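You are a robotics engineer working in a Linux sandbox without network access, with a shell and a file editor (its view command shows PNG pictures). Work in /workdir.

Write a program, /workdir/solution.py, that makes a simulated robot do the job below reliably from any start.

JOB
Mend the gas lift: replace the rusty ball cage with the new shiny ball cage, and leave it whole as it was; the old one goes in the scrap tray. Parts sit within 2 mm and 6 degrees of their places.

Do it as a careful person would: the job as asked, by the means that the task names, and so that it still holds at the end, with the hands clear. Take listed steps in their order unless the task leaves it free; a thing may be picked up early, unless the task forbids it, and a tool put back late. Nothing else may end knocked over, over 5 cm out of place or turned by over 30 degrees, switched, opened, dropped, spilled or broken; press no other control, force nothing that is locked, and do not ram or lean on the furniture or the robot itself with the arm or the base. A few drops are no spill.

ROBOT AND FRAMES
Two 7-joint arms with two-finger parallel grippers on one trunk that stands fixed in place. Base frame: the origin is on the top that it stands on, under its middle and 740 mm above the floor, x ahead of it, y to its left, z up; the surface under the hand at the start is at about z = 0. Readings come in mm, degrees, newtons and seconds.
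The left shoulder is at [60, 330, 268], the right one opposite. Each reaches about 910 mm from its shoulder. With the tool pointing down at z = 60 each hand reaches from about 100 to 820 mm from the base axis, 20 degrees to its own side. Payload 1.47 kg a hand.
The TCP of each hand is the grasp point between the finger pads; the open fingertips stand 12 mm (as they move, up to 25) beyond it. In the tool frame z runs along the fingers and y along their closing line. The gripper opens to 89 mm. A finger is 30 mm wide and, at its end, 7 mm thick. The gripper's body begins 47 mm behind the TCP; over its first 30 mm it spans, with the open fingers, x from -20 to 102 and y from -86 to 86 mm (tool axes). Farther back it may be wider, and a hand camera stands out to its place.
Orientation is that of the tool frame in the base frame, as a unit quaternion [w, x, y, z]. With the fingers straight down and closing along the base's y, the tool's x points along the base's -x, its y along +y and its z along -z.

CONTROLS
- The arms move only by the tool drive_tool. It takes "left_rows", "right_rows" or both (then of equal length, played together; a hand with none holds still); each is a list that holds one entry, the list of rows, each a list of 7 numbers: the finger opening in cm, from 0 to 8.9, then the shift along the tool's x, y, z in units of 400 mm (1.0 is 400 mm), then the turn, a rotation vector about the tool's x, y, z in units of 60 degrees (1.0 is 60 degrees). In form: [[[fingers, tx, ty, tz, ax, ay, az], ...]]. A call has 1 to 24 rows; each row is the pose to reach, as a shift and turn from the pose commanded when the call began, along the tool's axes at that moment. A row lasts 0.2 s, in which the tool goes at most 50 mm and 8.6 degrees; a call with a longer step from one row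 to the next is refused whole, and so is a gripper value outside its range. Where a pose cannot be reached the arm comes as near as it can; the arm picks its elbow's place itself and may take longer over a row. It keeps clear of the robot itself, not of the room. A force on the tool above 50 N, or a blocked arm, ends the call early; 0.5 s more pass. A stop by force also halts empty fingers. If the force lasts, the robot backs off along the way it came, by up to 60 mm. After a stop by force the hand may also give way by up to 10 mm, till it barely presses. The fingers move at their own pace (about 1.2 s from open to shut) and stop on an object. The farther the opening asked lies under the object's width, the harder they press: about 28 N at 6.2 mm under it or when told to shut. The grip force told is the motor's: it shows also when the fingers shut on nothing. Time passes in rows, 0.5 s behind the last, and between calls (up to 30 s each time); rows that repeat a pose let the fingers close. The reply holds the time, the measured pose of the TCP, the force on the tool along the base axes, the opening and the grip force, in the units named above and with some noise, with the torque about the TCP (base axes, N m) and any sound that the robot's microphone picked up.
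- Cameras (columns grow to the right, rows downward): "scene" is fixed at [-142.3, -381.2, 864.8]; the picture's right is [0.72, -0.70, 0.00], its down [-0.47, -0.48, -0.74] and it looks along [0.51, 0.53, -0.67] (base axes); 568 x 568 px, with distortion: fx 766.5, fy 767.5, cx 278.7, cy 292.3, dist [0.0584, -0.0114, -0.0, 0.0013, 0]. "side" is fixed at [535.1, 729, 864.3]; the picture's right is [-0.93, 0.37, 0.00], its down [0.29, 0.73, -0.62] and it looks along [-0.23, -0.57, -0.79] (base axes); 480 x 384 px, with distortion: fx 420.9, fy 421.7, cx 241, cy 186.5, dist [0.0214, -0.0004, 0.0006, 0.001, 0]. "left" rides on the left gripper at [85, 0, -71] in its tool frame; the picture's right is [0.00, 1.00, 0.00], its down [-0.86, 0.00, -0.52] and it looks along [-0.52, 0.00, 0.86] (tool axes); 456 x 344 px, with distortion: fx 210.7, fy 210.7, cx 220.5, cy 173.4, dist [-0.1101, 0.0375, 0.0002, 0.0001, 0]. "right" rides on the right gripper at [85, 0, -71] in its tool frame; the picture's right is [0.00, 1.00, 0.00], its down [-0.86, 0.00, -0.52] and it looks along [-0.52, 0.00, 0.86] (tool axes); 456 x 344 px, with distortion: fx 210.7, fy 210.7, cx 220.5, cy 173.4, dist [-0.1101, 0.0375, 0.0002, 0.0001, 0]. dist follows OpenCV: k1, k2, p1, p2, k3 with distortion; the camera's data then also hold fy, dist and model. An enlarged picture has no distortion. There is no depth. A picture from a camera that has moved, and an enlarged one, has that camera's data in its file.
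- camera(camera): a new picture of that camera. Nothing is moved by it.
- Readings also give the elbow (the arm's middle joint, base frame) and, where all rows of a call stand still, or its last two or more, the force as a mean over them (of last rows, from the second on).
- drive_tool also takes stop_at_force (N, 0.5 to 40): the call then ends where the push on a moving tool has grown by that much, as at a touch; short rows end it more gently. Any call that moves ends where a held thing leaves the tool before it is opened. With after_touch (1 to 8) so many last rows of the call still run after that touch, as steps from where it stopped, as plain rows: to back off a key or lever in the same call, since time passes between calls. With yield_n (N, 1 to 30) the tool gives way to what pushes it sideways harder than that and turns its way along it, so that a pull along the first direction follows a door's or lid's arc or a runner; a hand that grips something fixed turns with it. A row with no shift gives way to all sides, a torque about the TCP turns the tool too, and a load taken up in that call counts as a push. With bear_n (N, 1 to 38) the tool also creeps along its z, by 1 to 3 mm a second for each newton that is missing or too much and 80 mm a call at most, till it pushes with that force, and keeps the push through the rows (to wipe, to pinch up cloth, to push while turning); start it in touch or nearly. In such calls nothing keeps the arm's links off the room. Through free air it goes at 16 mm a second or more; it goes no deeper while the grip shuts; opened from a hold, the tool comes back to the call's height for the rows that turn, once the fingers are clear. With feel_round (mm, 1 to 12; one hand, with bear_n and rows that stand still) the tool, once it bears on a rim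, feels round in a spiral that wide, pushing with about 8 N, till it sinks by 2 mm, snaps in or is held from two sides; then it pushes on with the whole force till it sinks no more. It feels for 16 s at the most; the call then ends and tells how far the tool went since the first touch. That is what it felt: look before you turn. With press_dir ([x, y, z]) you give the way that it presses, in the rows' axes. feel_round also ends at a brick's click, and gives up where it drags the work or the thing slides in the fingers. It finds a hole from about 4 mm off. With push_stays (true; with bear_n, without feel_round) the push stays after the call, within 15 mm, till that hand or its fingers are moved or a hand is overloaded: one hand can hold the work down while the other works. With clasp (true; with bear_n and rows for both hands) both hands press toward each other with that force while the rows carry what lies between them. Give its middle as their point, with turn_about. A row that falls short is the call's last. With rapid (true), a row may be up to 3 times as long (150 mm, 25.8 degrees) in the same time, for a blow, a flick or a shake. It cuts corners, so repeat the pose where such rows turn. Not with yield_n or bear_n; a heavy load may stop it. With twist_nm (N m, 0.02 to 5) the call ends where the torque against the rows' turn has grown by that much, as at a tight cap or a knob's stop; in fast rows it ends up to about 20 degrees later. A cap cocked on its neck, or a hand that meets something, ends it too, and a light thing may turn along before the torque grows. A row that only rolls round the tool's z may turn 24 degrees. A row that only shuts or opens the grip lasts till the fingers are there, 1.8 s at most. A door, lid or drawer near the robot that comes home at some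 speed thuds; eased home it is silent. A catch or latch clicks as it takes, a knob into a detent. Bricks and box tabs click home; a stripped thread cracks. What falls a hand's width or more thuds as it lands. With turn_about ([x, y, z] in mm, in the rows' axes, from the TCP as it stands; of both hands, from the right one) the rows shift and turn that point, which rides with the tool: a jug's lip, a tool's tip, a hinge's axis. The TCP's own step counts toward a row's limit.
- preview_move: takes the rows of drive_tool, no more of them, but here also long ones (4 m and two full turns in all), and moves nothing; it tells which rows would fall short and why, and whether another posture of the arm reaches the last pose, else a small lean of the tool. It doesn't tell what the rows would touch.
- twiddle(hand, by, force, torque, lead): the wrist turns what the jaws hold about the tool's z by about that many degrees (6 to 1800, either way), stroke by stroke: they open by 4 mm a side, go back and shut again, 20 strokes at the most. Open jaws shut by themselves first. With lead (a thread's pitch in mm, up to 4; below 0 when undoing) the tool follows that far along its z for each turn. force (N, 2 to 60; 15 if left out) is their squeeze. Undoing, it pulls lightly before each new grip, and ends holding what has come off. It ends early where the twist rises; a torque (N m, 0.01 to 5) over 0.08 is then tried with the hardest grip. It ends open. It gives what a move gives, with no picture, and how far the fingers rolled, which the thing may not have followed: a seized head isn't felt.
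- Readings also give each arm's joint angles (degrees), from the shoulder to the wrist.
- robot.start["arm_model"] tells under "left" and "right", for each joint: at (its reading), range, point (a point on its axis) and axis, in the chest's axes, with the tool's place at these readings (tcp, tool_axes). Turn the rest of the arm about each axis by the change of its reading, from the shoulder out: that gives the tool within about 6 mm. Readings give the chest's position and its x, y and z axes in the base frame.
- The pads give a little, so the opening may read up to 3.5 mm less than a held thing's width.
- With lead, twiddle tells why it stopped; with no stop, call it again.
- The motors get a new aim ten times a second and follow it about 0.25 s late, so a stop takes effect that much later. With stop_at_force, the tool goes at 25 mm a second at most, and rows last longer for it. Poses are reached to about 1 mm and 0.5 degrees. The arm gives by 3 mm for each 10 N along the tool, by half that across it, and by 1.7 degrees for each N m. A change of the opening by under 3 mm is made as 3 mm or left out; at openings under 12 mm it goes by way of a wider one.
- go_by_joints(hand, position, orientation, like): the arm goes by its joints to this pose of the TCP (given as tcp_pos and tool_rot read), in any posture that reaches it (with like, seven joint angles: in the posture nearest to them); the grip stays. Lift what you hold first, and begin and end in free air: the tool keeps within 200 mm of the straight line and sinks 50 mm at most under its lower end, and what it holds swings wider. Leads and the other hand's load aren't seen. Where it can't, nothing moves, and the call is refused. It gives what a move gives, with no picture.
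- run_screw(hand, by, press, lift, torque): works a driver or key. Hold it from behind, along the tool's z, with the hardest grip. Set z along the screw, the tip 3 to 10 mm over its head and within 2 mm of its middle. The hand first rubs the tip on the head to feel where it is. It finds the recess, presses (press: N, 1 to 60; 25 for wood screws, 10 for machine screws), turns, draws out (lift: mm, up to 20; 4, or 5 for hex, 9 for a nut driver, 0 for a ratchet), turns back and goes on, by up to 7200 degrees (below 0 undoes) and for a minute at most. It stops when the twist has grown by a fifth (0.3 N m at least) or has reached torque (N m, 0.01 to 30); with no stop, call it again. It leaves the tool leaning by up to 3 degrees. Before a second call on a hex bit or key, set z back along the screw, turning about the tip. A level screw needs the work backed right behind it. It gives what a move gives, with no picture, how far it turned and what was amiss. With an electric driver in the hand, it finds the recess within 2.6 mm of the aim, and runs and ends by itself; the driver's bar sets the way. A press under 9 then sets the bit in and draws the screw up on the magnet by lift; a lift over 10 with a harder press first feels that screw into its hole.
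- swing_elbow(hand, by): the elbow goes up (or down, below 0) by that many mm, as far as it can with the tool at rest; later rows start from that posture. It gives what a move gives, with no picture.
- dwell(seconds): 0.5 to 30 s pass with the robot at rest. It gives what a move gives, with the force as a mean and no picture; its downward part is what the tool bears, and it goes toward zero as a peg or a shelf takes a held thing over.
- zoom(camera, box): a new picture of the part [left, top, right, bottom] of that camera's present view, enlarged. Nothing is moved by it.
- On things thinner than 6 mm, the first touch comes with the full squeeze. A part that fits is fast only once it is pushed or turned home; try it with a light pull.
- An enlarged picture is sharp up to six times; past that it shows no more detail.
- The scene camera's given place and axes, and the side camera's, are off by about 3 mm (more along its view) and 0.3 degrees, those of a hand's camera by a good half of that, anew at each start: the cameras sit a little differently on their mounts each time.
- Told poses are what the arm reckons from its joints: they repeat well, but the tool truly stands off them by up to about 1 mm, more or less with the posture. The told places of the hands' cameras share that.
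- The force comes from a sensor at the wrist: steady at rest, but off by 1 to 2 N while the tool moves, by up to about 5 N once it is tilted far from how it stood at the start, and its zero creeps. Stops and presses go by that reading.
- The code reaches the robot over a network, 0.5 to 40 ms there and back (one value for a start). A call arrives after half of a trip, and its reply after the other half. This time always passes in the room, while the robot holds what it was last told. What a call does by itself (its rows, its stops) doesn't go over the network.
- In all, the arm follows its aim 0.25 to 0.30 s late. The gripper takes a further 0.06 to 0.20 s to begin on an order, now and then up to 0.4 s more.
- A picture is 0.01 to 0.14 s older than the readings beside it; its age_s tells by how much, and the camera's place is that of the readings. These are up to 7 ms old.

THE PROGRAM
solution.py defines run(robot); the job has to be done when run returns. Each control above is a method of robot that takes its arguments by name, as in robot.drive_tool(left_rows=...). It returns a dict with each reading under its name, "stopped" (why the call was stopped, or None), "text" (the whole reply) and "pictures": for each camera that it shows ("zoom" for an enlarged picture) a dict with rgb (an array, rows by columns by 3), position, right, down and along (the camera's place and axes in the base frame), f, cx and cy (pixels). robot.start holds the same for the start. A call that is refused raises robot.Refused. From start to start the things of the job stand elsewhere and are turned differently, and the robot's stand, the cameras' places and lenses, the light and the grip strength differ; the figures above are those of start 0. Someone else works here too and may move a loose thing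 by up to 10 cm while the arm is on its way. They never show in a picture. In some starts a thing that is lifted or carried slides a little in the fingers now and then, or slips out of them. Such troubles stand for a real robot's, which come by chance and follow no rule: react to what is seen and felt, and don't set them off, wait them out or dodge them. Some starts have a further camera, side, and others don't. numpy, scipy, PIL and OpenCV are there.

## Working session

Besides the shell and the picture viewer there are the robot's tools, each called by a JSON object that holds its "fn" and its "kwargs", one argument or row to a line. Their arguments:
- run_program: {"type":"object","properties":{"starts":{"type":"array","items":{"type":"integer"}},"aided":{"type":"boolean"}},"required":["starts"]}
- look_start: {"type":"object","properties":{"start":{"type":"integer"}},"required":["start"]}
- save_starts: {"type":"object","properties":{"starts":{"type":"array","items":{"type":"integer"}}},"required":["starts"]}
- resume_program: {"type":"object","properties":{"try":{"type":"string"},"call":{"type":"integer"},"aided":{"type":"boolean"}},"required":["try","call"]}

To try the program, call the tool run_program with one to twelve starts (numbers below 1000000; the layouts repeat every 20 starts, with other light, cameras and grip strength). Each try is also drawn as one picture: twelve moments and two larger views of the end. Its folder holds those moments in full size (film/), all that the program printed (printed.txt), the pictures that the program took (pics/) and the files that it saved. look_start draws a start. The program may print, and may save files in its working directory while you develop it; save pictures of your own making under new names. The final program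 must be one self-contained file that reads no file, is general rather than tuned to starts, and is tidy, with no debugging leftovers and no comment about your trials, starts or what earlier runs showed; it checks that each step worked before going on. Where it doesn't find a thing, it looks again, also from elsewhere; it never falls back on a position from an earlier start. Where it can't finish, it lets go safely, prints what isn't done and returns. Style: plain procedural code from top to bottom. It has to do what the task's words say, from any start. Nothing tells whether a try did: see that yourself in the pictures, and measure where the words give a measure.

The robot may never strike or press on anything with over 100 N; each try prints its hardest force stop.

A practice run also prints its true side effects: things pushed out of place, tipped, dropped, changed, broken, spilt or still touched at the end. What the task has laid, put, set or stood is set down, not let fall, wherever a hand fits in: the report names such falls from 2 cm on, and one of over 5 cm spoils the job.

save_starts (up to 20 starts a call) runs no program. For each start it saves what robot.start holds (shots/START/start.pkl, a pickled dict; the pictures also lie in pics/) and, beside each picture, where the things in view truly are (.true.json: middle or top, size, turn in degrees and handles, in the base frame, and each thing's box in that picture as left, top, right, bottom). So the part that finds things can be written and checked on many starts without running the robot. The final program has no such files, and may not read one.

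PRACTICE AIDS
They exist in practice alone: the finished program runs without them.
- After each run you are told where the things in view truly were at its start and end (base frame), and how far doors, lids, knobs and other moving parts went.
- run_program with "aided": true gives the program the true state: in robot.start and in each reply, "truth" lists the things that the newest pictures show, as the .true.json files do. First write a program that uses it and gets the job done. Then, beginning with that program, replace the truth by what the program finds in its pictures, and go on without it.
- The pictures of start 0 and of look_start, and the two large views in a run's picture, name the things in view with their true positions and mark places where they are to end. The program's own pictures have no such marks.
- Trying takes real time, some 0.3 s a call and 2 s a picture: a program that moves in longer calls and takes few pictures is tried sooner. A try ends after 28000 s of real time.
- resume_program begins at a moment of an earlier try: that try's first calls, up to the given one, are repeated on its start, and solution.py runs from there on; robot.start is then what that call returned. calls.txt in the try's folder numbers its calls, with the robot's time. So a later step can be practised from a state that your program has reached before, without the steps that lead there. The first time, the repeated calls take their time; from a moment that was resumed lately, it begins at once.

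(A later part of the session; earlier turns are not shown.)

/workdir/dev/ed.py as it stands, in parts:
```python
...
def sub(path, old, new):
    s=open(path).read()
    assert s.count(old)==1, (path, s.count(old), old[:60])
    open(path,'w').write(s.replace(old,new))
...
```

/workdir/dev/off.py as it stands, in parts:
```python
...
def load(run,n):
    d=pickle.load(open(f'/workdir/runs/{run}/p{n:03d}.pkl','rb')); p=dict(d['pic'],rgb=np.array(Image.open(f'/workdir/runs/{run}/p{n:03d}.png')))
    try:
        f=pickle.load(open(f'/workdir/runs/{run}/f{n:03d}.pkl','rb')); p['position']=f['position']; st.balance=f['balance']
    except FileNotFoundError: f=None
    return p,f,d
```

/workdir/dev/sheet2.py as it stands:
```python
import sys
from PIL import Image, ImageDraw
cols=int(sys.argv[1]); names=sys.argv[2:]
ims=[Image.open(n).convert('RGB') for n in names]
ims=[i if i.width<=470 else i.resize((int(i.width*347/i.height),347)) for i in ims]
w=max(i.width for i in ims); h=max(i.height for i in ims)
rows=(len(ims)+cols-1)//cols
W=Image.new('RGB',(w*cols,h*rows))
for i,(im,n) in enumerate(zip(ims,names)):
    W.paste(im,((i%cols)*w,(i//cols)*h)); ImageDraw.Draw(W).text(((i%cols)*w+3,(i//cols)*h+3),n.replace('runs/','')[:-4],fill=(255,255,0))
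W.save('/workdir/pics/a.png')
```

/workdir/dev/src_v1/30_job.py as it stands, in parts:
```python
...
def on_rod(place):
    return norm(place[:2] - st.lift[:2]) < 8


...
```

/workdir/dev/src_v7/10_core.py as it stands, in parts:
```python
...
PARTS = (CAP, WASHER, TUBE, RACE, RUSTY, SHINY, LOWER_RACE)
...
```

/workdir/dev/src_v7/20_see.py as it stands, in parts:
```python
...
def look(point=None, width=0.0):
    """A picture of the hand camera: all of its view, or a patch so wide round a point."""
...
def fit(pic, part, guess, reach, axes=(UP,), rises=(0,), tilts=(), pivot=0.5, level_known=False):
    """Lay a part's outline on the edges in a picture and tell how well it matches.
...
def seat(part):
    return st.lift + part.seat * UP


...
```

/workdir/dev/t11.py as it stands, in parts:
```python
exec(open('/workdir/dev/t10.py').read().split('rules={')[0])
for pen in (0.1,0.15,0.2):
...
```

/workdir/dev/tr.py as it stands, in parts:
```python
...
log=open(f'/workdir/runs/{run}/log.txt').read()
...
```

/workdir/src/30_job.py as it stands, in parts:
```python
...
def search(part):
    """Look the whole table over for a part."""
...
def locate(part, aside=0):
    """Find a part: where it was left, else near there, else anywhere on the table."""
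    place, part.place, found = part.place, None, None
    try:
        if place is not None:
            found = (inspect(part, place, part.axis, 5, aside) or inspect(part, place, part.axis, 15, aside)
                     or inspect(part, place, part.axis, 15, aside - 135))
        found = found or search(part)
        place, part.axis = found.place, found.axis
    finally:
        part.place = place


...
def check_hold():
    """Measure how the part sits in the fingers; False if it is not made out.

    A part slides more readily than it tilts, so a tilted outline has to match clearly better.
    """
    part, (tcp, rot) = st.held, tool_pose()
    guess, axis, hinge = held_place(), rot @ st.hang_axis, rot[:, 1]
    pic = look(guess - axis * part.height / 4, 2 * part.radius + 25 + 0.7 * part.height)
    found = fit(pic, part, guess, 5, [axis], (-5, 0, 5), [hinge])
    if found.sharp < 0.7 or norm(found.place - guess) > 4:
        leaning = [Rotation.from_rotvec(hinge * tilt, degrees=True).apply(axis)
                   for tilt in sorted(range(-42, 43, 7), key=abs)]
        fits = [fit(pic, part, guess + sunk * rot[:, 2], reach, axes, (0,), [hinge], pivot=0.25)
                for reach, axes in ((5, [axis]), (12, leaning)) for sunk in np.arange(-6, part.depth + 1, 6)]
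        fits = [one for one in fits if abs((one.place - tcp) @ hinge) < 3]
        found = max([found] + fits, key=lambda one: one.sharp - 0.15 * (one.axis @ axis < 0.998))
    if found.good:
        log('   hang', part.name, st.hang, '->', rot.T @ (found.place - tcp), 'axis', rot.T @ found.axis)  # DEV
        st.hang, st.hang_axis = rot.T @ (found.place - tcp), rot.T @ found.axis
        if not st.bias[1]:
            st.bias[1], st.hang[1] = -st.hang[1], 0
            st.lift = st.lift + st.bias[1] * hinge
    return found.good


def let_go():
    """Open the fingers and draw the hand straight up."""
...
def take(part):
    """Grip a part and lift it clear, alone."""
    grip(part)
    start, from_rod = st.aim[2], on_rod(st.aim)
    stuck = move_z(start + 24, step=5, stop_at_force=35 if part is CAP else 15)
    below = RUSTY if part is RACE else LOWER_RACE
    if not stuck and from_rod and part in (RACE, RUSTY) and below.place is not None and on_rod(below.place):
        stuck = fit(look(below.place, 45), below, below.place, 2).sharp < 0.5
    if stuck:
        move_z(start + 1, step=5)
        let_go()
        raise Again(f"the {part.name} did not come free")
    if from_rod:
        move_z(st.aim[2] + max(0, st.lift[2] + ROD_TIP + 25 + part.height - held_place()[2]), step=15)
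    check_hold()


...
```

```bash
cd /workdir; cat dev/tr.py | head -20; python - <<'E'
import glob,re,pickle,numpy as np
n=0
for d in sorted(glob.glob('runs/0[2-5]*')):
    if '053_' in d: continue
    try: L=open(d+'/log.txt').read().split('\n')
    except: continue
    st={m.group(1):m.group(2) for l in L for m in [re.search(r'pic (p\d+) (.*)',l)] if m}
    prev=None; seen=False
    for f in sorted(glob.glob(d+'/p*.pkl')):
        t=pickle.load(open(f,'rb'))['truth']
        if not t: continue
        def get(nm):
            for e in t:
                if e.get('name')==nm or e.get('what')==nm:
                    return np.array(e.get('middle') or e.get('position'))
        w,u=get('end washer'),get('lift tube')
        if w is None or u is None: continue
        seen=True
        o=w-u; k=f[-8:-4]
        if np.hypot(*o[:2])>2.2 or abs(o[2]-64)>2:
            print(d[5:],prev,'->',k,st[k][-45:],o.round(1), 'slip' if any('tube slipped' in l for l in L) else ''); break
        prev=(k,st[k][-28:])
    n+=seen
print(n)
E
```

```text
import pickle,sys,glob,re,numpy as np
run=sys.argv[1]; keys=sys.argv[2].split(',')
log=open(f'/workdir/runs/{run}/log.txt').read()
prev={}
for f in sorted(glob.glob(f'/workdir/runs/{run}/p[0-9]*.pkl')):
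    d=pickle.load(open(f,'rb')); n=f[-8:-4]
    m=re.search(r'(#\d+) +pic '+n+' (.*)',log)
    for t in d['truth'] or []:
        if any(k in t['name'] for k in keys) and 'centre' in t:
            s=(t['centre'],t['yaw'],t.get('tilt'))
            if prev.get(t['name'])!=s: print(n,m.group(1),t['name'],*s,m.group(2).replace('mend>','').replace('bring>',''))
            prev[t['name']]=sTraceback (most recent call last):
  File "<stdin>", line 19, in <module>
TypeError: unsupported operand type(s) for -: 'NoneType' and 'NoneType'
```

```bash
cd /workdir; python - <<'E'
import glob,re,pickle,numpy as np
n=0
for d in sorted(glob.glob('runs/0[2-5]*')):
    if '053_' in d: continue
    try: L=open(d+'/log.txt').read().split('\n')
    except: continue
    st={m.group(1):m.group(2) for l in L for m in [re.search(r'pic (p\d+) (.*)',l)] if m}
    prev=None; seen=False
    for f in sorted(glob.glob(d+'/p[0-9]*.pkl')):
        t=pickle.load(open(f,'rb'))['truth']
        if not t: continue
        def get(nm):
            for e in t:
                if e.get('name')==nm and 'centre' in e: return np.array(e['centre'])
        w,u=get('end washer'),get('lift tube')
        if w is None or u is None: continue
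        seen=True
        o=w-u; k=f[-8:-4]
        if np.hypot(*o[:2])>2.2 or abs(o[2]-64)>2:
            if o[2]>55: print(d[5:],prev,'->',k,st[k][-45:],o.round(1), 'slip' if any('tube slipped' in l for l in L) else '')
            break
        prev=(k,st[k][-28:])
    n+=seen
print(n)
E
```

```text
025_start10 ('p033', 'mend>bring>locate>inspect') -> p034 mend>bring>thread>check_hold [-8.  2. 63.] 
025_start20 ('p031', 'mend>bring>locate>inspect') -> p032 mend>bring>thread>check_hold [-17.   4.  62.] 
026_start0 ('p016', 'mend>locate>inspect') -> p017 mend>surveys [499. 397. 680.] 
027_start41 ('p052', 't>bring>take>take>check_hold') -> p053 attempt>mount>bring>thread>check_hold [ 2.  5. 64.] 
031_start62 ('p057', 'ount>bring>thread>check_tube') -> p058 attempt>mount>bring>lies_at>inspect>hover [-3.  4. 79.] slip
031_start74 ('p015', 't>bring>take>take>check_hold') -> p016 attempt>bring>park>set_down>check_hold [-4. -2. 64.] slip
032_start78 ('p018', 't>bring>locate>inspect>hover') -> p019 attempt>attempt>bring>take>check_hold [ 0.  0. 85.] 
032_start79 ('p018', 't>bring>locate>inspect>hover') -> p019 attempt>attempt>bring>take>check_hold [ 0. -1. 86.] 
032_start80 ('p018', 't>bring>locate>inspect>hover') -> p019 attempt>attempt>bring>take>check_hold [ 0.  0. 83.] 
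032_start81 ('p019', 't>bring>locate>inspect>hover') -> p020 attempt>attempt>bring>take>check_hold [ 0.  0. 85.] 
032_start82 ('p018', 't>bring>locate>inspect>hover') -> p019 attempt>attempt>bring>take>check_hold [ 0.  1. 84.] 
032_start83 ('p018', 't>bring>locate>inspect>hover') -> p019 attempt>attempt>bring>take>check_hold [-1.  1. 85.] 
034_start93 ('p044', 't>bring>take>take>check_hold') -> p045 attempt>mount>bring>thread>check_hold [-5.  2. 64.] 
036_start115 ('p052', 't>bring>locate>inspect>hover') -> p053 start_tube>attempt>bring>take>take>check_hold [ 0. -1. 86.] slip
036_start116 ('p015', 't>bring>take>take>check_hold') -> p016 attempt>bring>park>set_down>check_hold [-4.  8. 64.] slip
036_start118 ('p018', 'ing>park>set_down>check_hold') -> p019 attempt>bring>lies_at>inspect>hover [ 1. -2. 64.] slip
036_start119 ('p043', 't>bring>take>take>check_hold') -> p044 attempt>mount>bring>locate>inspect>hover [ 7. -5. 64.] slip
036_start121 ('p016', 't>bring>take>take>check_hold') -> p017 attempt>bring>park>set_down>check_hold [ 2.  4. 64.] 
037_start134 ('p014', 'attempt>locate>inspect>hover') -> p015 attempt>take>check_hold [-4. -4. 64.] 
038_start135 ('p074', 'ount>bring>thread>check_hold') -> p075 attempt>park>set_down>check_hold [14. -1. 62.] 
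038_start138 ('p056', 'ount>bring>thread>check_hold') -> p057 attempt>park>set_down>check_hold [12. -2. 63.] 
038_start139 ('p057', 'ount>bring>thread>check_hold') -> p058 t>mount>bring>thread>start_tube>washer_offset [-7. -1. 64.] 
039_start149 ('p015', 'ttempt>bring>take>check_hold') -> p016 attempt>bring>park>set_down>check_hold [-5.  2. 64.] 
040_start157 ('p040', '>mount>bring>take>check_hold') -> p041 attempt>mount>bring>thread>check_hold [ 0.  0. 71.] 
052_start219 ('p016', 'ing>park>set_down>check_hold') -> p017 attempt>bring>lies_at>inspect>hover [-2.  5. 64.] 
052_start220 ('p039', 't>bring>locate>inspect>hover') -> p040 attempt>mount>bring>take>check_hold [ 2.  5. 64.] 
054_start245 ('p016', 'ing>park>set_down>check_hold') -> p017 attempt>bring>lies_at>inspect>hover [-1. -1. 69.] 
054_start248 ('p048', 'r>bring>locate>inspect>hover') -> p049 be>attempt>clear_washer>bring>take>check_hold [ 0.  1. 85.] 
187
```

{"fn": "run_program", "kwargs": {
  "starts": [250,251,252,253,254,255,256,257,258,259,262,269],
  "aided": true
}}

```text
start 250: the program ran to its end; ended at 290 s after 263 calls; force stops 0; side effects: none; picture: runs/055_start250/film.png
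truly, at the start (base frame, mm): shiny ball cage middle [205.0, 70.0, 25.0], turned -90.0 degrees; lift tube middle [275.0, 200.0, 107.0], turned -90.0 degrees; end washer middle [275.0, 200.0, 171.0], turned -90.0 degrees; retaining cap middle [275.0, 200.0, 183.0], turned -90.0 degrees; scrap tray top [175.0, -66.0, 4.0], turned -118.0 degrees; leaflet middle [535.0, 210.0, 133.0], turned -81.0 degrees; scrap tray middle [175.0, -66.0, 13.0], turned -118.0 degrees
truly, at the end (base frame, mm): shiny ball cage middle [275.0, 200.0, 160.0], turned -88.0 degrees; lift tube middle [275.0, 200.0, 107.0], turned -90.0 degrees; end washer middle [275.0, 200.0, 171.0], turned -90.0 degrees; retaining cap middle [275.0, 200.0, 183.0], turned -89.0 degrees; rusty ball cage middle [179.0, -69.0, 7.0], turned -90.0 degrees; scrap tray top [175.0, -66.0, 4.0], turned -118.0 degrees; scrap tray middle [175.0, -66.0, 13.0], turned -118.0 degrees
Done.

start 251: the program ran to its end; ended at 292 s after 262 calls; force stops 0; side effects: none; picture: runs/055_start251/film.png
truly, at the start (base frame, mm): shiny ball cage middle [255.0, -30.0, 25.0], turned -90.0 degrees; lift tube middle [325.0, 100.0, 107.0], turned -90.0 degrees; end washer middle [325.0, 100.0, 171.0], turned -90.0 degrees; retaining cap middle [325.0, 100.0, 183.0], turned -90.0 degrees; scrap tray top [300.0, -143.0, 4.0], turned -94.0 degrees; leaflet middle [610.0, 30.0, 133.0], turned -93.0 degrees; scrap tray middle [300.0, -143.0, 13.0], turned -94.0 degrees
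truly, at the end (base frame, mm): shiny ball cage middle [325.0, 100.0, 160.0], turned -89.0 degrees; lift tube middle [325.0, 100.0, 107.0], turned -89.0 degrees; end washer middle [325.0, 100.0, 171.0], turned -89.0 degrees; retaining cap middle [325.0, 100.0, 183.0], turned -89.0 degrees; rusty ball cage middle [304.0, -144.0, 7.0], turned -86.0 degrees; scrap tray top [300.0, -143.0, 4.0], turned -94.0 degrees; scrap tray middle [300.0, -143.0, 13.0], turned -94.0 degrees; leaflet middle [610.0, 30.0, 133.0], turned -93.0 degrees
Done.

start 252: the program ran to its end; ended at 405 s after 366 calls; force stops 0; side effects: none; picture: runs/055_start252/film.png
truly, at the start (base frame, mm): shiny ball cage middle [305.0, -30.0, 25.0], turned -90.0 degrees; lift tube middle [375.0, 100.0, 107.0], turned -90.0 degrees; end washer middle [375.0, 100.0, 171.0], turned -90.0 degrees; retaining cap middle [375.0, 100.0, 183.0], turned -90.0 degrees; scrap tray top [300.0, -146.0, 4.0], turned -60.0 degrees; scrap tray middle [300.0, -146.0, 13.0], turned -60.0 degrees; leaflet middle [626.0, 118.0, 133.0], turned -79.0 degrees
truly, at the end (base frame, mm): shiny ball cage middle [375.0, 100.0, 160.0], turned -87.0 degrees; lift tube middle [375.0, 100.0, 107.0], turned -86.0 degrees; end washer middle [375.0, 100.0, 171.0], turned -60.0 degrees; retaining cap middle [375.0, 100.0, 183.0], turned -89.0 degrees; rusty ball cage middle [302.0, -149.0, 7.0], turned -82.0 degrees; scrap tray top [300.0, -146.0, 4.0], turned -60.0 degrees; scrap tray middle [300.0, -146.0, 13.0], turned -60.0 degrees
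Once more: the rusty cage slipped out of the fingers.
Once more: the washer had shifted on the tube.
Done.

start 253: the program ran to its end; ended at 340 s after 287 calls; force stops 0; side effects: none; picture: runs/055_start253/film.png
truly, at the start (base frame, mm): shiny ball cage middle [305.0, -30.0, 25.0], turned -90.0 degrees; lift tube middle [375.0, 100.0, 107.0], turned -90.0 degrees; end washer middle [375.0, 100.0, 171.0], turned -90.0 degrees; retaining cap middle [375.0, 100.0, 183.0], turned -90.0 degrees; scrap tray top [240.0, -183.0, 4.0], turned -87.0 degrees; leaflet middle [621.0, 59.0, 133.0], turned -95.0 degrees; scrap tray middle [240.0, -183.0, 13.0], turned -87.0 degrees
truly, at the end (base frame, mm): rubber buffer middle [375.0, 100.0, 145.0], turned -89.0 degrees; bearing race middle [375.0, 100.0, 156.0], turned -89.0 degrees; shiny ball cage middle [305.0, -30.0, 25.0], turned -90.0 degrees; bearing race middle [375.0, 101.0, 165.0], turned -83.0 degrees; lift tube middle [298.0, 200.0, 63.0], turned -89.0 degrees; end washer middle [294.0, 198.0, 127.0], turned -95.0 degrees; retaining cap middle [461.0, 149.0, 9.0], turned -90.0 degrees; rusty ball cage middle [375.0, 100.0, 160.0], turned -89.0 degrees; scrap tray top [240.0, -183.0, 4.0], turned -87.0 degrees; leaflet middle [621.0, 59.0, 133.0], turned -95.0 degrees; scrap tray middle [240.0, -183.0, 13.0], turned -87.0 degrees
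Once more: the upper race did not come free.
Once more: the upper race did not come free.
Once more: the upper race did not come free.
Once more: the upper race did not come free.
Once more: the upper race did not come free.
Once more: the upper race did not come free.
Once more: the upper race did not come free.
Once more: the upper race did not come free.
Once more: the upper race did not come free.
Once more: the upper race did not come free.
Once more: the upper race did not come free.
Once more: the upper race did not come free.
Once more: the upper race did not come free.
Once more: the upper race did not come free.
Stopped: it went amiss too often. Not done: taking off the upper race, scrapping the rusty cage, seating the lower race, seating the shiny cage, seating the upper race, seating the tube, seating the end washer, seating the cap, the last look.

start 254: the program ran to its end; ended at 297 s after 274 calls; force stops 0; side effects: none; picture: runs/055_start254/film.png
truly, at the start (base frame, mm): shiny ball cage middle [305.0, -80.0, 25.0], turned -90.0 degrees; lift tube middle [375.0, 50.0, 107.0], turned -90.0 degrees; end washer middle [375.0, 50.0, 171.0], turned -90.0 degrees; retaining cap middle [375.0, 50.0, 183.0], turned -90.0 degrees; scrap tray top [322.0, -239.0, 4.0], turned -116.0 degrees; scrap tray middle [322.0, -239.0, 13.0], turned -116.0 degrees
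truly, at the end (base frame, mm): shiny ball cage middle [375.0, 50.0, 160.0], turned -87.0 degrees; lift tube middle [375.0, 50.0, 107.0], turned -90.0 degrees; end washer middle [375.0, 50.0, 171.0], turned -90.0 degrees; retaining cap middle [375.0, 50.0, 183.0], turned -89.0 degrees; rusty ball cage middle [325.0, -242.0, 7.0], turned -86.0 degrees; scrap tray top [323.0, -239.0, 4.0], turned -116.0 degrees; scrap tray middle [323.0, -239.0, 13.0], turned -116.0 degrees
Once more: the rusty cage did not come free.
Done.

start 255: the program ran to its end; ended at 406 s after 375 calls; force stops 0; side effects: none; picture: runs/055_start255/film.png
truly, at the start (base frame, mm): shiny ball cage middle [105.0, 70.0, 25.0], turned -90.0 degrees; lift tube middle [175.0, 200.0, 107.0], turned -90.0 degrees; end washer middle [175.0, 200.0, 171.0], turned -90.0 degrees; retaining cap middle [175.0, 200.0, 183.0], turned -90.0 degrees; scrap tray top [137.0, -79.0, 4.0], turned -80.0 degrees; leaflet middle [435.0, 214.0, 133.0], turned -83.0 degrees
truly, at the end (base frame, mm): shiny ball cage middle [175.0, 200.0, 160.0], turned -83.0 degrees; lift tube middle [175.0, 200.0, 107.0], turned -86.0 degrees; end washer middle [175.0, 200.0, 171.0], turned -122.0 degrees; retaining cap middle [175.0, 200.0, 183.0], turned -89.0 degrees; rusty ball cage middle [139.0, -81.0, 7.0], turned -89.0 degrees; scrap tray top [137.0, -79.0, 4.0], turned -80.0 degrees; scrap tray middle [137.0, -79.0, 13.0], turned -80.0 degrees; sticky notes middle [465.0, -250.0, 5.0], turned -98.0 degrees; leaflet middle [435.0, 214.0, 133.0], turned -83.0 degrees
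Once more: the rusty cage did not come free.
Once more: the washer had shifted on the tube.
Done.

start 256: the program ran to its end; ended at 290 s after 268 calls; force stops 0; side effects: none; picture: runs/055_start256/film.png
truly, at the start (base frame, mm): shiny ball cage middle [255.0, 20.0, 25.0], turned -90.0 degrees; lift tube middle [325.0, 150.0, 107.0], turned -90.0 degrees; end washer middle [325.0, 150.0, 171.0], turned -90.0 degrees; retaining cap middle [325.0, 150.0, 183.0], turned -90.0 degrees; scrap tray top [307.0, -127.0, 4.0], turned -119.0 degrees; scrap tray middle [307.0, -127.0, 13.0], turned -119.0 degrees; leaflet middle [589.0, 111.0, 133.0], turned -101.0 degrees
truly, at the end (base frame, mm): shiny ball cage middle [325.0, 150.0, 160.0], turned -87.0 degrees; lift tube middle [325.0, 151.0, 107.0], turned -90.0 degrees; end washer middle [325.0, 150.0, 171.0], turned -90.0 degrees; retaining cap middle [325.0, 150.0, 183.0], turned -89.0 degrees; rusty ball cage middle [311.0, -130.0, 7.0], turned -87.0 degrees; scrap tray top [307.0, -127.0, 4.0], turned -119.0 degrees; scrap tray middle [307.0, -127.0, 13.0], turned -119.0 degrees
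Done.

start 257: the program ran to its end; ended at 294 s after 266 calls; force stops 0; side effects: none; picture: runs/055_start257/film.png
truly, at the start (base frame, mm): shiny ball cage middle [305.0, -130.0, 25.0], turned -90.0 degrees; lift tube middle [375.0, 0.0, 107.0], turned -90.0 degrees; end washer middle [375.0, 0.0, 171.0], turned -90.0 degrees; retaining cap middle [375.0, 0.0, 183.0], turned -90.0 degrees; scrap tray top [273.0, -277.0, 4.0], turned -89.0 degrees; leaflet middle [582.0, 122.0, 133.0], turned -93.0 degrees; scrap tray middle [273.0, -277.0, 13.0], turned -89.0 degrees
truly, at the end (base frame, mm): shiny ball cage middle [375.0, 0.0, 160.0], turned -89.0 degrees; lift tube middle [374.0, 0.0, 107.0], turned -90.0 degrees; end washer middle [375.0, 0.0, 171.0], turned -90.0 degrees; retaining cap middle [375.0, 0.0, 183.0], turned -90.0 degrees; rusty ball cage middle [274.0, -276.0, 7.0], turned -90.0 degrees; scrap tray top [273.0, -277.0, 4.0], turned -89.0 degrees; scrap tray middle [273.0, -277.0, 13.0], turned -89.0 degrees
Done.

start 258: the program ran to its end; ended at 308 s after 275 calls; force stops 0; side effects: none; picture: runs/055_start258/film.png
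truly, at the start (base frame, mm): shiny ball cage middle [255.0, -80.0, 25.0], turned -90.0 degrees; lift tube middle [325.0, 50.0, 107.0], turned -90.0 degrees; end washer middle [325.0, 50.0, 171.0], turned -90.0 degrees; retaining cap middle [325.0, 50.0, 183.0], turned -90.0 degrees; scrap tray top [426.0, -216.0, 4.0], turned -117.0 degrees; leaflet middle [481.0, 162.0, 133.0], turned -89.0 degrees
truly, at the end (base frame, mm): shiny ball cage middle [325.0, 50.0, 160.0], turned -89.0 degrees; lift tube middle [325.0, 51.0, 107.0], turned -90.0 degrees; end washer middle [325.0, 50.0, 171.0], turned -91.0 degrees; retaining cap middle [325.0, 50.0, 183.0], turned -89.0 degrees; rusty ball cage middle [430.0, -220.0, 7.0], turned -88.0 degrees; scrap tray top [426.0, -216.0, 4.0], turned -117.0 degrees; scrap tray middle [426.0, -216.0, 13.0], turned -117.0 degrees; leaflet middle [481.0, 162.0, 133.0], turned -89.0 degrees
Once more: the rusty cage did not come free.
Done.

start 259: the program ran to its end; ended at 407 s after 366 calls; force stops 0; side effects: none; picture: runs/055_start259/film.png
truly, at the start (base frame, mm): shiny ball cage middle [205.0, 70.0, 25.0], turned -90.0 degrees; lift tube middle [275.0, 200.0, 107.0], turned -90.0 degrees; end washer middle [275.0, 200.0, 171.0], turned -90.0 degrees; retaining cap middle [275.0, 200.0, 183.0], turned -90.0 degrees; scrap tray top [266.0, -63.0, 4.0], turned -99.0 degrees; leaflet middle [508.0, 150.0, 133.0], turned -88.0 degrees; scrap tray middle [266.0, -63.0, 13.0], turned -99.0 degrees
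truly, at the end (base frame, mm): shiny ball cage middle [275.0, 200.0, 160.0], turned -86.0 degrees; lift tube middle [275.0, 200.0, 107.0], turned -86.0 degrees; end washer middle [275.0, 200.0, 171.0], turned -81.0 degrees; retaining cap middle [275.0, 200.0, 183.0], turned -89.0 degrees; rusty ball cage middle [270.0, -65.0, 7.0], turned -89.0 degrees; scrap tray top [267.0, -63.0, 4.0], turned -99.0 degrees; scrap tray middle [267.0, -63.0, 13.0], turned -99.0 degrees; leaflet middle [508.0, 150.0, 133.0], turned -88.0 degrees
Once more: the washer had shifted on the tube.
Done.

start 262: the program ran to its end; ended at 414 s after 411 calls; force stops 0; side effects: none; picture: runs/055_start262/film.png
truly, at the start (base frame, mm): shiny ball cage middle [205.0, -80.0, 25.0], turned -90.0 degrees; lift tube middle [275.0, 50.0, 107.0], turned -90.0 degrees; end washer middle [275.0, 50.0, 171.0], turned -90.0 degrees; retaining cap middle [275.0, 50.0, 183.0], turned -90.0 degrees; scrap tray top [247.0, -244.0, 4.0], turned -66.0 degrees; leaflet middle [536.0, 104.0, 133.0], turned -83.0 degrees; scrap tray middle [247.0, -244.0, 13.0], turned -66.0 degrees
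truly, at the end (base frame, mm): shiny ball cage middle [275.0, 50.0, 160.0], turned -87.0 degrees; lift tube middle [274.0, 50.0, 107.0], turned -89.0 degrees; end washer middle [275.0, 50.0, 171.0], turned -101.0 degrees; retaining cap middle [275.0, 50.0, 183.0], turned -89.0 degrees; rusty ball cage middle [245.0, -245.0, 7.0], turned -79.0 degrees; scrap tray top [247.0, -244.0, 4.0], turned -66.0 degrees; scrap tray middle [247.0, -244.0, 13.0], turned -66.0 degrees; leaflet middle [536.0, 104.0, 133.0], turned -83.0 degrees; pen pot middle [595.0, 540.0, 49.0], turned -90.0 degrees
Once more: the rusty cage did not come free.
Once more: the washer had shifted on the tube.
Done.

start 269: the program ran to its end; ended at 372 s after 345 calls; force stops 0; side effects: none; picture: runs/055_start269/film.png
truly, at the start (base frame, mm): shiny ball cage middle [305.0, -130.0, 25.0], turned -90.0 degrees; lift tube middle [375.0, 0.0, 107.0], turned -90.0 degrees; end washer middle [375.0, 0.0, 171.0], turned -90.0 degrees; retaining cap middle [375.0, 0.0, 183.0], turned -90.0 degrees; scrap tray top [180.0, -41.0, 4.0], turned -23.0 degrees; leaflet middle [566.0, 82.0, 133.0], turned -95.0 degrees
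truly, at the end (base frame, mm): shiny ball cage middle [375.0, 0.0, 160.0], turned -90.0 degrees; lift tube middle [375.0, 0.0, 107.0], turned -85.0 degrees; end washer middle [375.0, 0.0, 171.0], turned -29.0 degrees; retaining cap middle [375.0, 0.0, 183.0], turned -89.0 degrees; rusty ball cage middle [178.0, -41.0, 7.0], turned -90.0 degrees; scrap tray top [180.0, -41.0, 4.0], turned -23.0 degrees; scrap tray middle [180.0, -41.0, 13.0], turned -23.0 degrees; leaflet middle [566.0, 82.0, 133.0], turned -95.0 degrees
Once more: the tube slipped out of the fingers.
Once more: the end washer slipped out of the fingers.
Done.
```

```bash
cd /workdir; L=runs/055_start253/log.txt; grep CAL $L; grep -B19 -m1 AGAIN $L | cut -c1-190; echo; grep -E "FIT.*(rusty|upper race)" $L | cut -c1-150 | head -14; grep -E "take>grip>set_fingers" $L | grep -v "/0\.[0-9] " | awk '{print $7,$8,$9,$(NF-8),$(NF-7)}' | head -0; grep -E "grip>set_fingers" $L | grep -oE "p=\[[^]]*\]|g=[0-9.]+/[0-9.]+" | paste - - | awk -F/ '$2>5' | head -16
```

```text
   CAL [373.91  96.48 168.5 ] [ 0.    0.   -0.04]
#83 [97.1] attempt>bring>lies_at>inspect>hover>fly>drive r p=[299.8, 200.5, 184.2] ypr=[-7.6  0.1  0.1] F=[0.2, 0.1, -0.2] g=59.1/0.1 J=[ 45  26  26  93 -12  64 -99]
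#84   pic p017 attempt>bring>lies_at>inspect>hover
   FIT p017 tube guess=[300.  200.  123.7] got=[297.87 200.25 123.4 ] axis=[0. 0. 1.] sharp=0.96 col=0.86
   PUT tube [300.  200.  123.7] [297.87 200.25 123.4 ]
#85 [98.6] attempt>bring>locate>inspect>hover>fly>drive r p=[300.1, 200.5, 221.6] ypr=[-7.6 -0.  -0.1] F=[0.0, 0.2, -0.1] g=36.0/0.1 J=[  44   24   26   89  -11   70 -100]
#86 [100.4] attempt>bring>locate>inspect>hover>fly>drive r p=[374.1, 96.9, 224.9] ypr=[-7.7 -0.  -0.1] F=[-0.1, 0.1, 0.4] g=36.0/0.0 J=[  32   13   24  103   -6   66 -115]
#87   pic p018 attempt>bring>locate>inspect>hover
   FIT p018 upper race guess=[373.91  96.48 164.5 ] got=[374.57 100.23 164.56] axis=[0. 0. 1.] sharp=0.78 col=0.75
#88 [101.5] attempt>bring>take>grip>set_fingers>drive r p=[373.9, 97.2, 224.9] ypr=[-7.6 -0.  -0.1] F=[-0.1, 0.2, 0.4] g=36.0/0.0 J=[  32   13   24  103   -6   66 -115]
#89 [102.5] attempt>bring>take>grip>fly>drive r p=[374.2, 100.2, 196.1] ypr=[-7.6 -0.  -0.1] F=[0.0, 0.1, -0.4] g=36.0/0.0 J=[  32   15   24  105   -7   62 -114]
#90 [103.7] attempt>bring>take>grip>lower>move_z>drive r p=[375.0, 100.6, 189.6] ypr=[-7.6 -0.  -0.1] F=[0.2, 0.3, 0.5] g=36.0/0.1 J=[  32   15   24  106   -7   61 -114]
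#91 [105.7] attempt>bring>take>grip>lower>move_z>drive r p=[374.7, 100.4, 183.9] ypr=[-7.6 -0.  -0.1] F=[0.2, 0.5, 0.0] g=36.0/0.1 J=[  32   16   24  106   -7   60 -114]
#92 [106.9] attempt>bring>take>grip>set_fingers>drive r p=[374.8, 100.5, 184.1] ypr=[-7.6 -0.  -0.1] F=[0.3, 0.7, 0.3] g=25.5/27.8 J=[  32   16   24  106   -7   60 -114]
#93 [108.7] attempt>bring>take>move_z>drive r p=[374.5, 100.6, 208.4] ypr=[-7.6 -0.  -0.1] F=[-0.4, 0.5, -0.3] g=25.5/27.9 J=[  32   14   24  104   -6   63 -114]
#94   pic p019 attempt>bring>take
   FIT p019 rusty cage guess=[373.91  96.48 160.9 ] got=[371.93 100.69 159.36] axis=[0. 0. 1.] sharp=0.39 col=0.84
#95 [110.8] attempt>bring>take>move_z>drive r p=[374.3, 100.3, 184.8] ypr=[-7.6 -0.  -0.1] F=[-0.1, 0.2, 0.0] g=25.5/28.1 J=[  32   16   24  106   -7   60 -113]
#96 [112.0] attempt>bring>take>let_go>set_fingers>drive r p=[374.3, 100.3, 184.8] ypr=[-7.6 -0.  -0.1] F=[-0.2, 0.3, 0.2] g=35.7/0.0 J=[  32   16   24  106   -7   60 -113]
#97 [113.4] attempt>bring>take>let_go>move_z>drive r p=[374.2, 101.0, 225.2] ypr=[-7.6 -0.  -0.1] F=[-0.1, 0.2, 0.0] g=35.7/0.1 J=[  32   13   25  102   -6   66 -114]
AGAIN the upper race did not come free

   FIT p018 upper race guess=[373.91  96.48 164.5 ] got=[374.57 100.23 164.56] axis=[0. 0. 1.] sharp=0.78 col=0.75
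   FIT p019 rusty cage guess=[373.91  96.48 160.9 ] got=[371.93 100.69 159.36] axis=[0. 0. 1.] sharp=0.39 col=0.84
   FIT p020 upper race guess=[374.36  99.9  164.48] got=[374.35 100.16 164.7 ] axis=[0. 0. 1.] sharp=0.80 col=0.74
   FIT p021 rusty cage guess=[373.91  96.48 160.9 ] got=[372.56 100.87 161.42] axis=[0. 0. 1.] sharp=0.49 col=0.82
   FIT p022 upper race guess=[374.36  99.9  164.48] got=[374.78 100.63 164.56] axis=[0. 0. 1.] sharp=0.79 col=0.70
   FIT p023 rusty cage guess=[373.91  96.48 160.9 ] got=[370.28 101.12 162.12] axis=[0. 0. 1.] sharp=0.31 col=0.86
   FIT p024 upper race guess=[374.36  99.9  164.48] got=[374.82 100.49 164.82] axis=[0. 0. 1.] sharp=0.79 col=0.70
   FIT p025 rusty cage guess=[373.91  96.48 160.9 ] got=[373.21  98.76 161.1 ] axis=[0. 0. 1.] sharp=0.25 col=0.71
   FIT p026 upper race guess=[374.36  99.9  164.48] got=[374.81 100.18 164.7 ] axis=[0. 0. 1.] sharp=0.77 col=0.72
   FIT p027 rusty cage guess=[373.91  96.48 160.9 ] got=[370.17 101.2  162.18] axis=[0. 0. 1.] sharp=0.31 col=0.84
   FIT p028 upper race guess=[374.36  99.9  164.48] got=[374.53 100.41 164.45] axis=[0. 0. 1.] sharp=0.81 col=0.73
   FIT p029 rusty cage guess=[373.91  96.48 160.9 ] got=[372.49 100.87 161.32] axis=[0. 0. 1.] sharp=0.49 col=0.83
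   FIT p030 upper race guess=[374.36  99.9  164.48] got=[374.69 100.28 164.65] axis=[0. 0. 1.] sharp=0.79 col=0.73
   FIT p031 rusty cage guess=[373.91  96.48 160.9 ] got=[373.68 100.59 156.41] axis=[0. 0. 1.] sharp=0.38 col=0.86
p=[374.5, 100.2, 200.7]	g=19.5/28.3
p=[374.7, 99.7, 161.8]	g=49.5/27.5
p=[374.8, 100.5, 184.1]	g=25.5/27.8
p=[374.1, 100.8, 184.1]	g=25.5/28.0
p=[374.7, 100.9, 183.9]	g=25.5/27.7
p=[374.9, 100.7, 183.8]	g=25.2/28.0
p=[375.0, 100.3, 183.9]	g=25.2/28.1
p=[374.8, 100.8, 183.8]	g=24.9/28.1
p=[374.8, 100.7, 184.2]	g=24.9/27.8
p=[374.3, 100.9, 183.7]	g=24.9/27.7
p=[375.4, 100.7, 184.1]	g=24.9/28.1
p=[374.9, 100.6, 183.9]	g=24.9/28.5
p=[375.0, 100.7, 183.7]	g=24.9/27.9
p=[375.1, 100.7, 183.8]	g=24.9/27.9
p=[375.2, 100.8, 184.3]	g=24.9/27.7
p=[374.7, 100.9, 183.7]	g=24.9/27.6
```

```bash
cd /workdir; python - <<'E'
import glob,re,pickle,numpy as np
rows=[]
for d in sorted(glob.glob('runs/05[1245]*')+glob.glob('runs/0[34]*')):
    try: L=open(d+'/log.txt').read().split('\n')
    except: continue
    for i,l in enumerate(L):
        m=re.search(r'pic (p\d+) \S*>take$',l)
        if m and 'FIT' in L[i+1]:
            f=re.search(r'FIT p\d+ (.*?) guess=\[(.*?)\] got=\[(.*?)\].*sharp=(\S+)',L[i+1])
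            g=np.array(f.group(2).split(),float)
            err=g[:2]-np.round(g[:2]/25)*25
            rows.append((f.group(1),float(f.group(4)),np.hypot(*err),d[5:],m.group(1)))
for nm in ('rusty cage','lower race'):
    r=[x for x in rows if x[0]==nm and not x[3].endswith('253')]
    s=np.array([x[1] for x in r]); e=np.array([x[2] for x in r])
    print(nm,len(r),np.histogram(s,np.arange(0,1.01,.1))[0])
    for lo,hi in ((0,1),(1,2),(2,3),(3,9)):
        k=(e>=lo)&(e<hi); print('   err',lo,hi,k.sum(),'alarm',(s[k]<.5).sum())
al=[x for x in rows if x[1]<.5 and x[3][:3] in('052','054','055') and not x[3].endswith('253')]
print([(x[0][:5],x[1],round(x[2],1),x[3],x[4]) for x in al])
open('/tmp/al.txt','w').write(' '.join(f'runs/{x[3]}/f{x[4][1:]}.png' for x in al[:11])+' runs/055_start253/f019.png')
E
python dev/sheet2.py 4 $(cat /tmp/al.txt)
```

```text
rusty cage 171 [  0   0   0   1   0   7  13 137  13   0]
   err 0 1 28 alarm 0
   err 1 2 63 alarm 0
   err 2 3 57 alarm 0
   err 3 9 23 alarm 1
lower race 261 [ 0 46 26 28  0  1 66 94  0  0]
   err 0 1 48 alarm 20
   err 1 2 98 alarm 38
   err 2 3 83 alarm 30
   err 3 9 32 alarm 12
[('rusty', 0.39, np.float64(3.8), '052_start207', 'p019'), ('lower', 0.21, np.float64(3.8), '052_start207', 'p027'), ('lower', 0.19, np.float64(3.8), '052_start207', 'p029'), ('lower', 0.23, np.float64(1.5), '052_start212', 'p026'), ('lower', 0.23, np.float64(1.5), '052_start214', 'p025'), ('lower', 0.13, np.float64(2.4), '052_start215', 'p025'), ('lower', 0.1, np.float64(2.4), '052_start215', 'p027'), ('lower', 0.13, np.float64(0.8), '052_start219', 'p025'), ('lower', 0.19, np.float64(0.8), '052_start219', 'p027'), ('lower', 0.12, np.float64(0.6), '054_start219', 'p025'), ('lower', 0.2, np.float64(1.8), '054_start220', 'p025'), ('lower', 0.11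, np.float64(1.0), '054_start248', 'p025'), ('lower', 0.19, np.float64(1.2), '055_start254', 'p025'), ('lower', 0.16, np.float64(1.9), '055_start255', 'p025'), ('lower', 0.33, np.float64(2.0), '055_start258', 'p025'), ('lower', 0.11, np.float64(2.1), '055_start262', 'p025')]
```

View /workdir/pics/a.png

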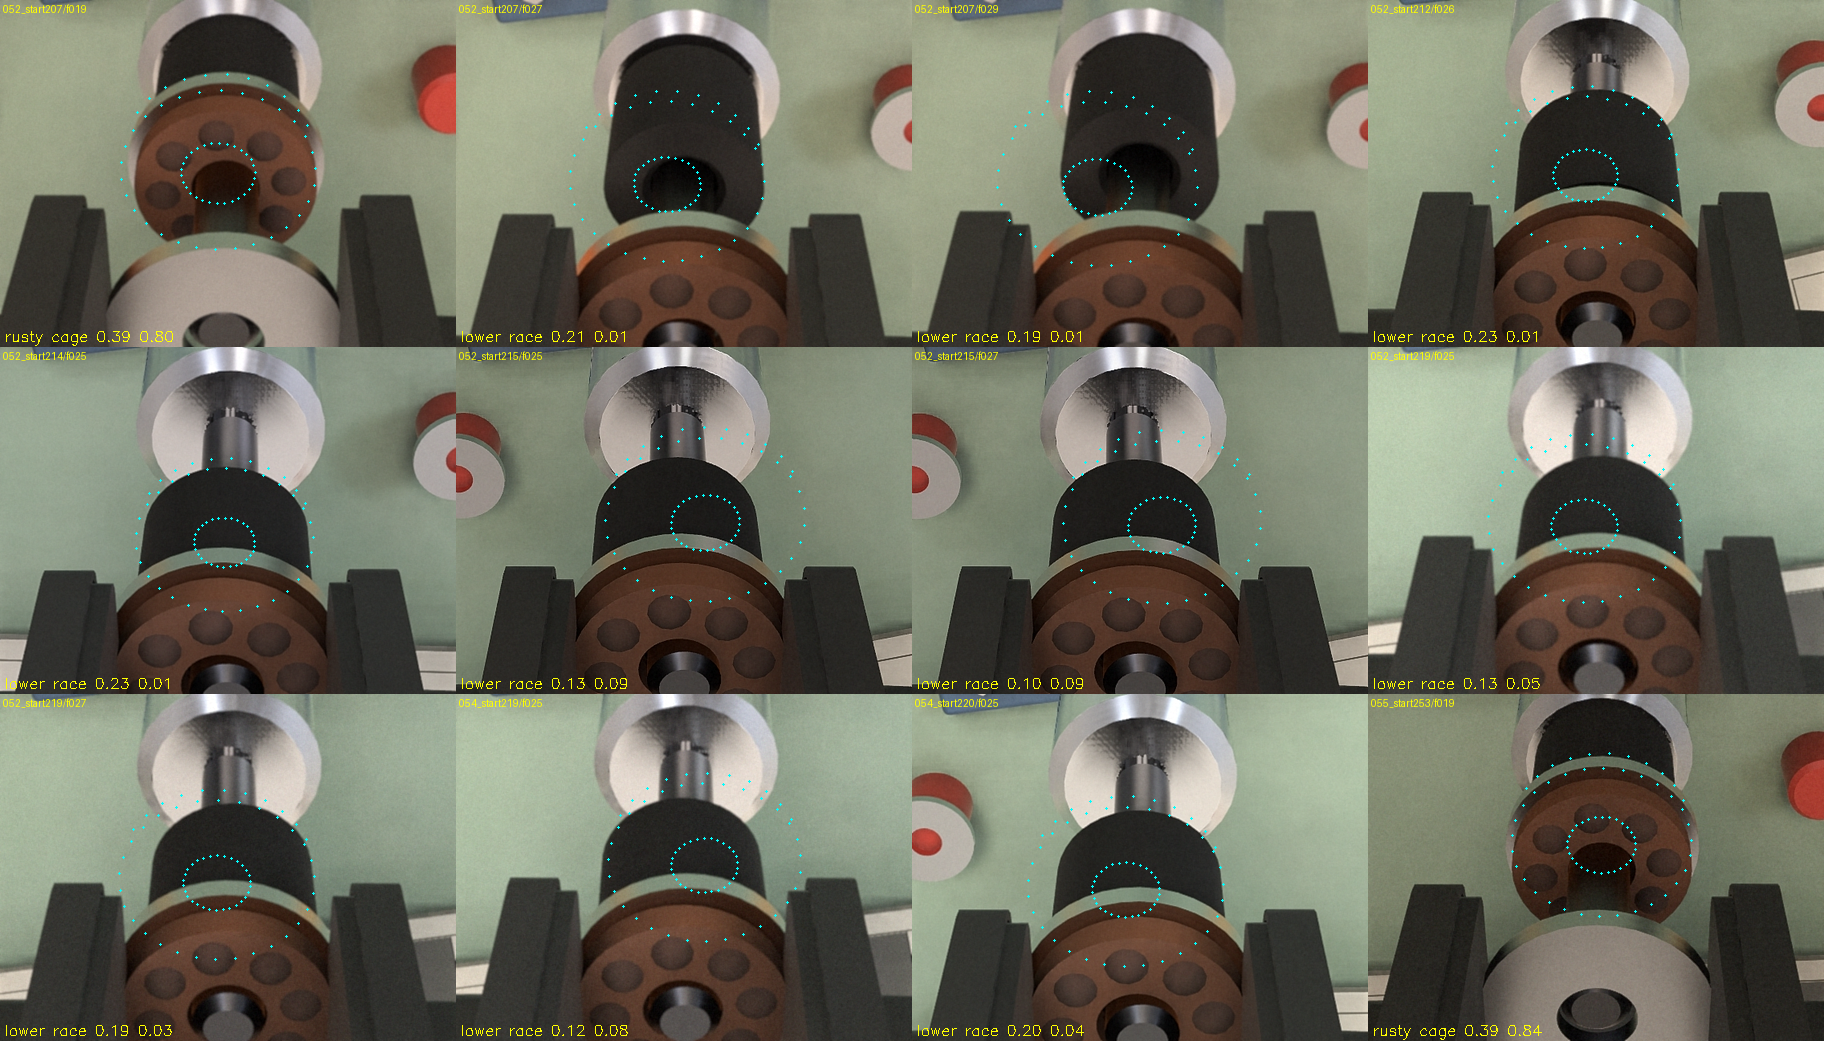

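```bash
cd /workdir; python - <<'E'
import sys
sys.path.insert(0,'/workdir/dev')
from ed import *
sub(J,"stuck = fit(look(below.place, 45), below, below.place, 2).sharp < 0.5","stuck = fit(look(seat(below), 45), below, seat(below), 2).sharp < 0.5")
sub(J,'''    place, part.place, found = part.place, None, None
    try:
        if place is not None:
''','''    place, part.place, found = part.place, None, None
    try:
        if place is not None:
            place = seat(part) if on_rod(place) else place
''')
E
grep -n "on_rod" src/30_job.py; dev/build.sh; cp -r src dev/src_v8
```

```text
15:    depth = st.cage_depth if part in (RUSTY, SHINY) and on_rod(place) else part.depth
47:    if on_rod(place):
135:            place = seat(part) if on_rod(place) else place
196:        part.place = seat(part) if on_rod(place) else place
257:    fly(point + (depth + 6 if on_rod(point) else max(depth + 6, 32)) * UP, rot)
269:        if part in (RUSTY, SHINY) and on_rod(point):
281:    start, from_rod = st.aim[2], on_rod(st.aim)
284:    if not stuck and from_rod and part in (RACE, RUSTY) and below.place is not None and on_rod(below.place):
357:    if part.height < 4 and CAP.place is not None and not on_rod(CAP.place) and lies_at(CAP, CAP.place):
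506:    expected = not part.fell and (part.place is None or on_rod(part.place))
1306 solution.py
```

```bash
cd /workdir; python - <<'E'
import sys
sys.path.insert(0,'/workdir/dev')
from ed import *
sub(J,'''            place = seat(part) if on_rod(place) else place
            found = (inspect''','''            found = (inspect''')
sub(J,'''            st.lift = st.lift + st.bias[1] * hinge
''','''            st.lift = st.lift + st.bias[1] * hinge
            for other in PARTS:
                if other.place is not None:
                    other.place = other.place + st.bias[1] * hinge
''')
sub(J,'''    A part slides more readily than it tilts, so a tilted outline has to match clearly better.
''','''    A part slides more readily than it tilts, so a tilted outline has to match clearly better.
    The first part held lies midway between the fingers and so tells the camera's offset sideways.
''')
E
diff dev/src_v7/30_job.py src/30_job.py | grep -c '^[<>]'; dev/build.sh; rm -r dev/src_v8; cp -r src dev/src_v8
```

```text
29
1309 solution.py
```

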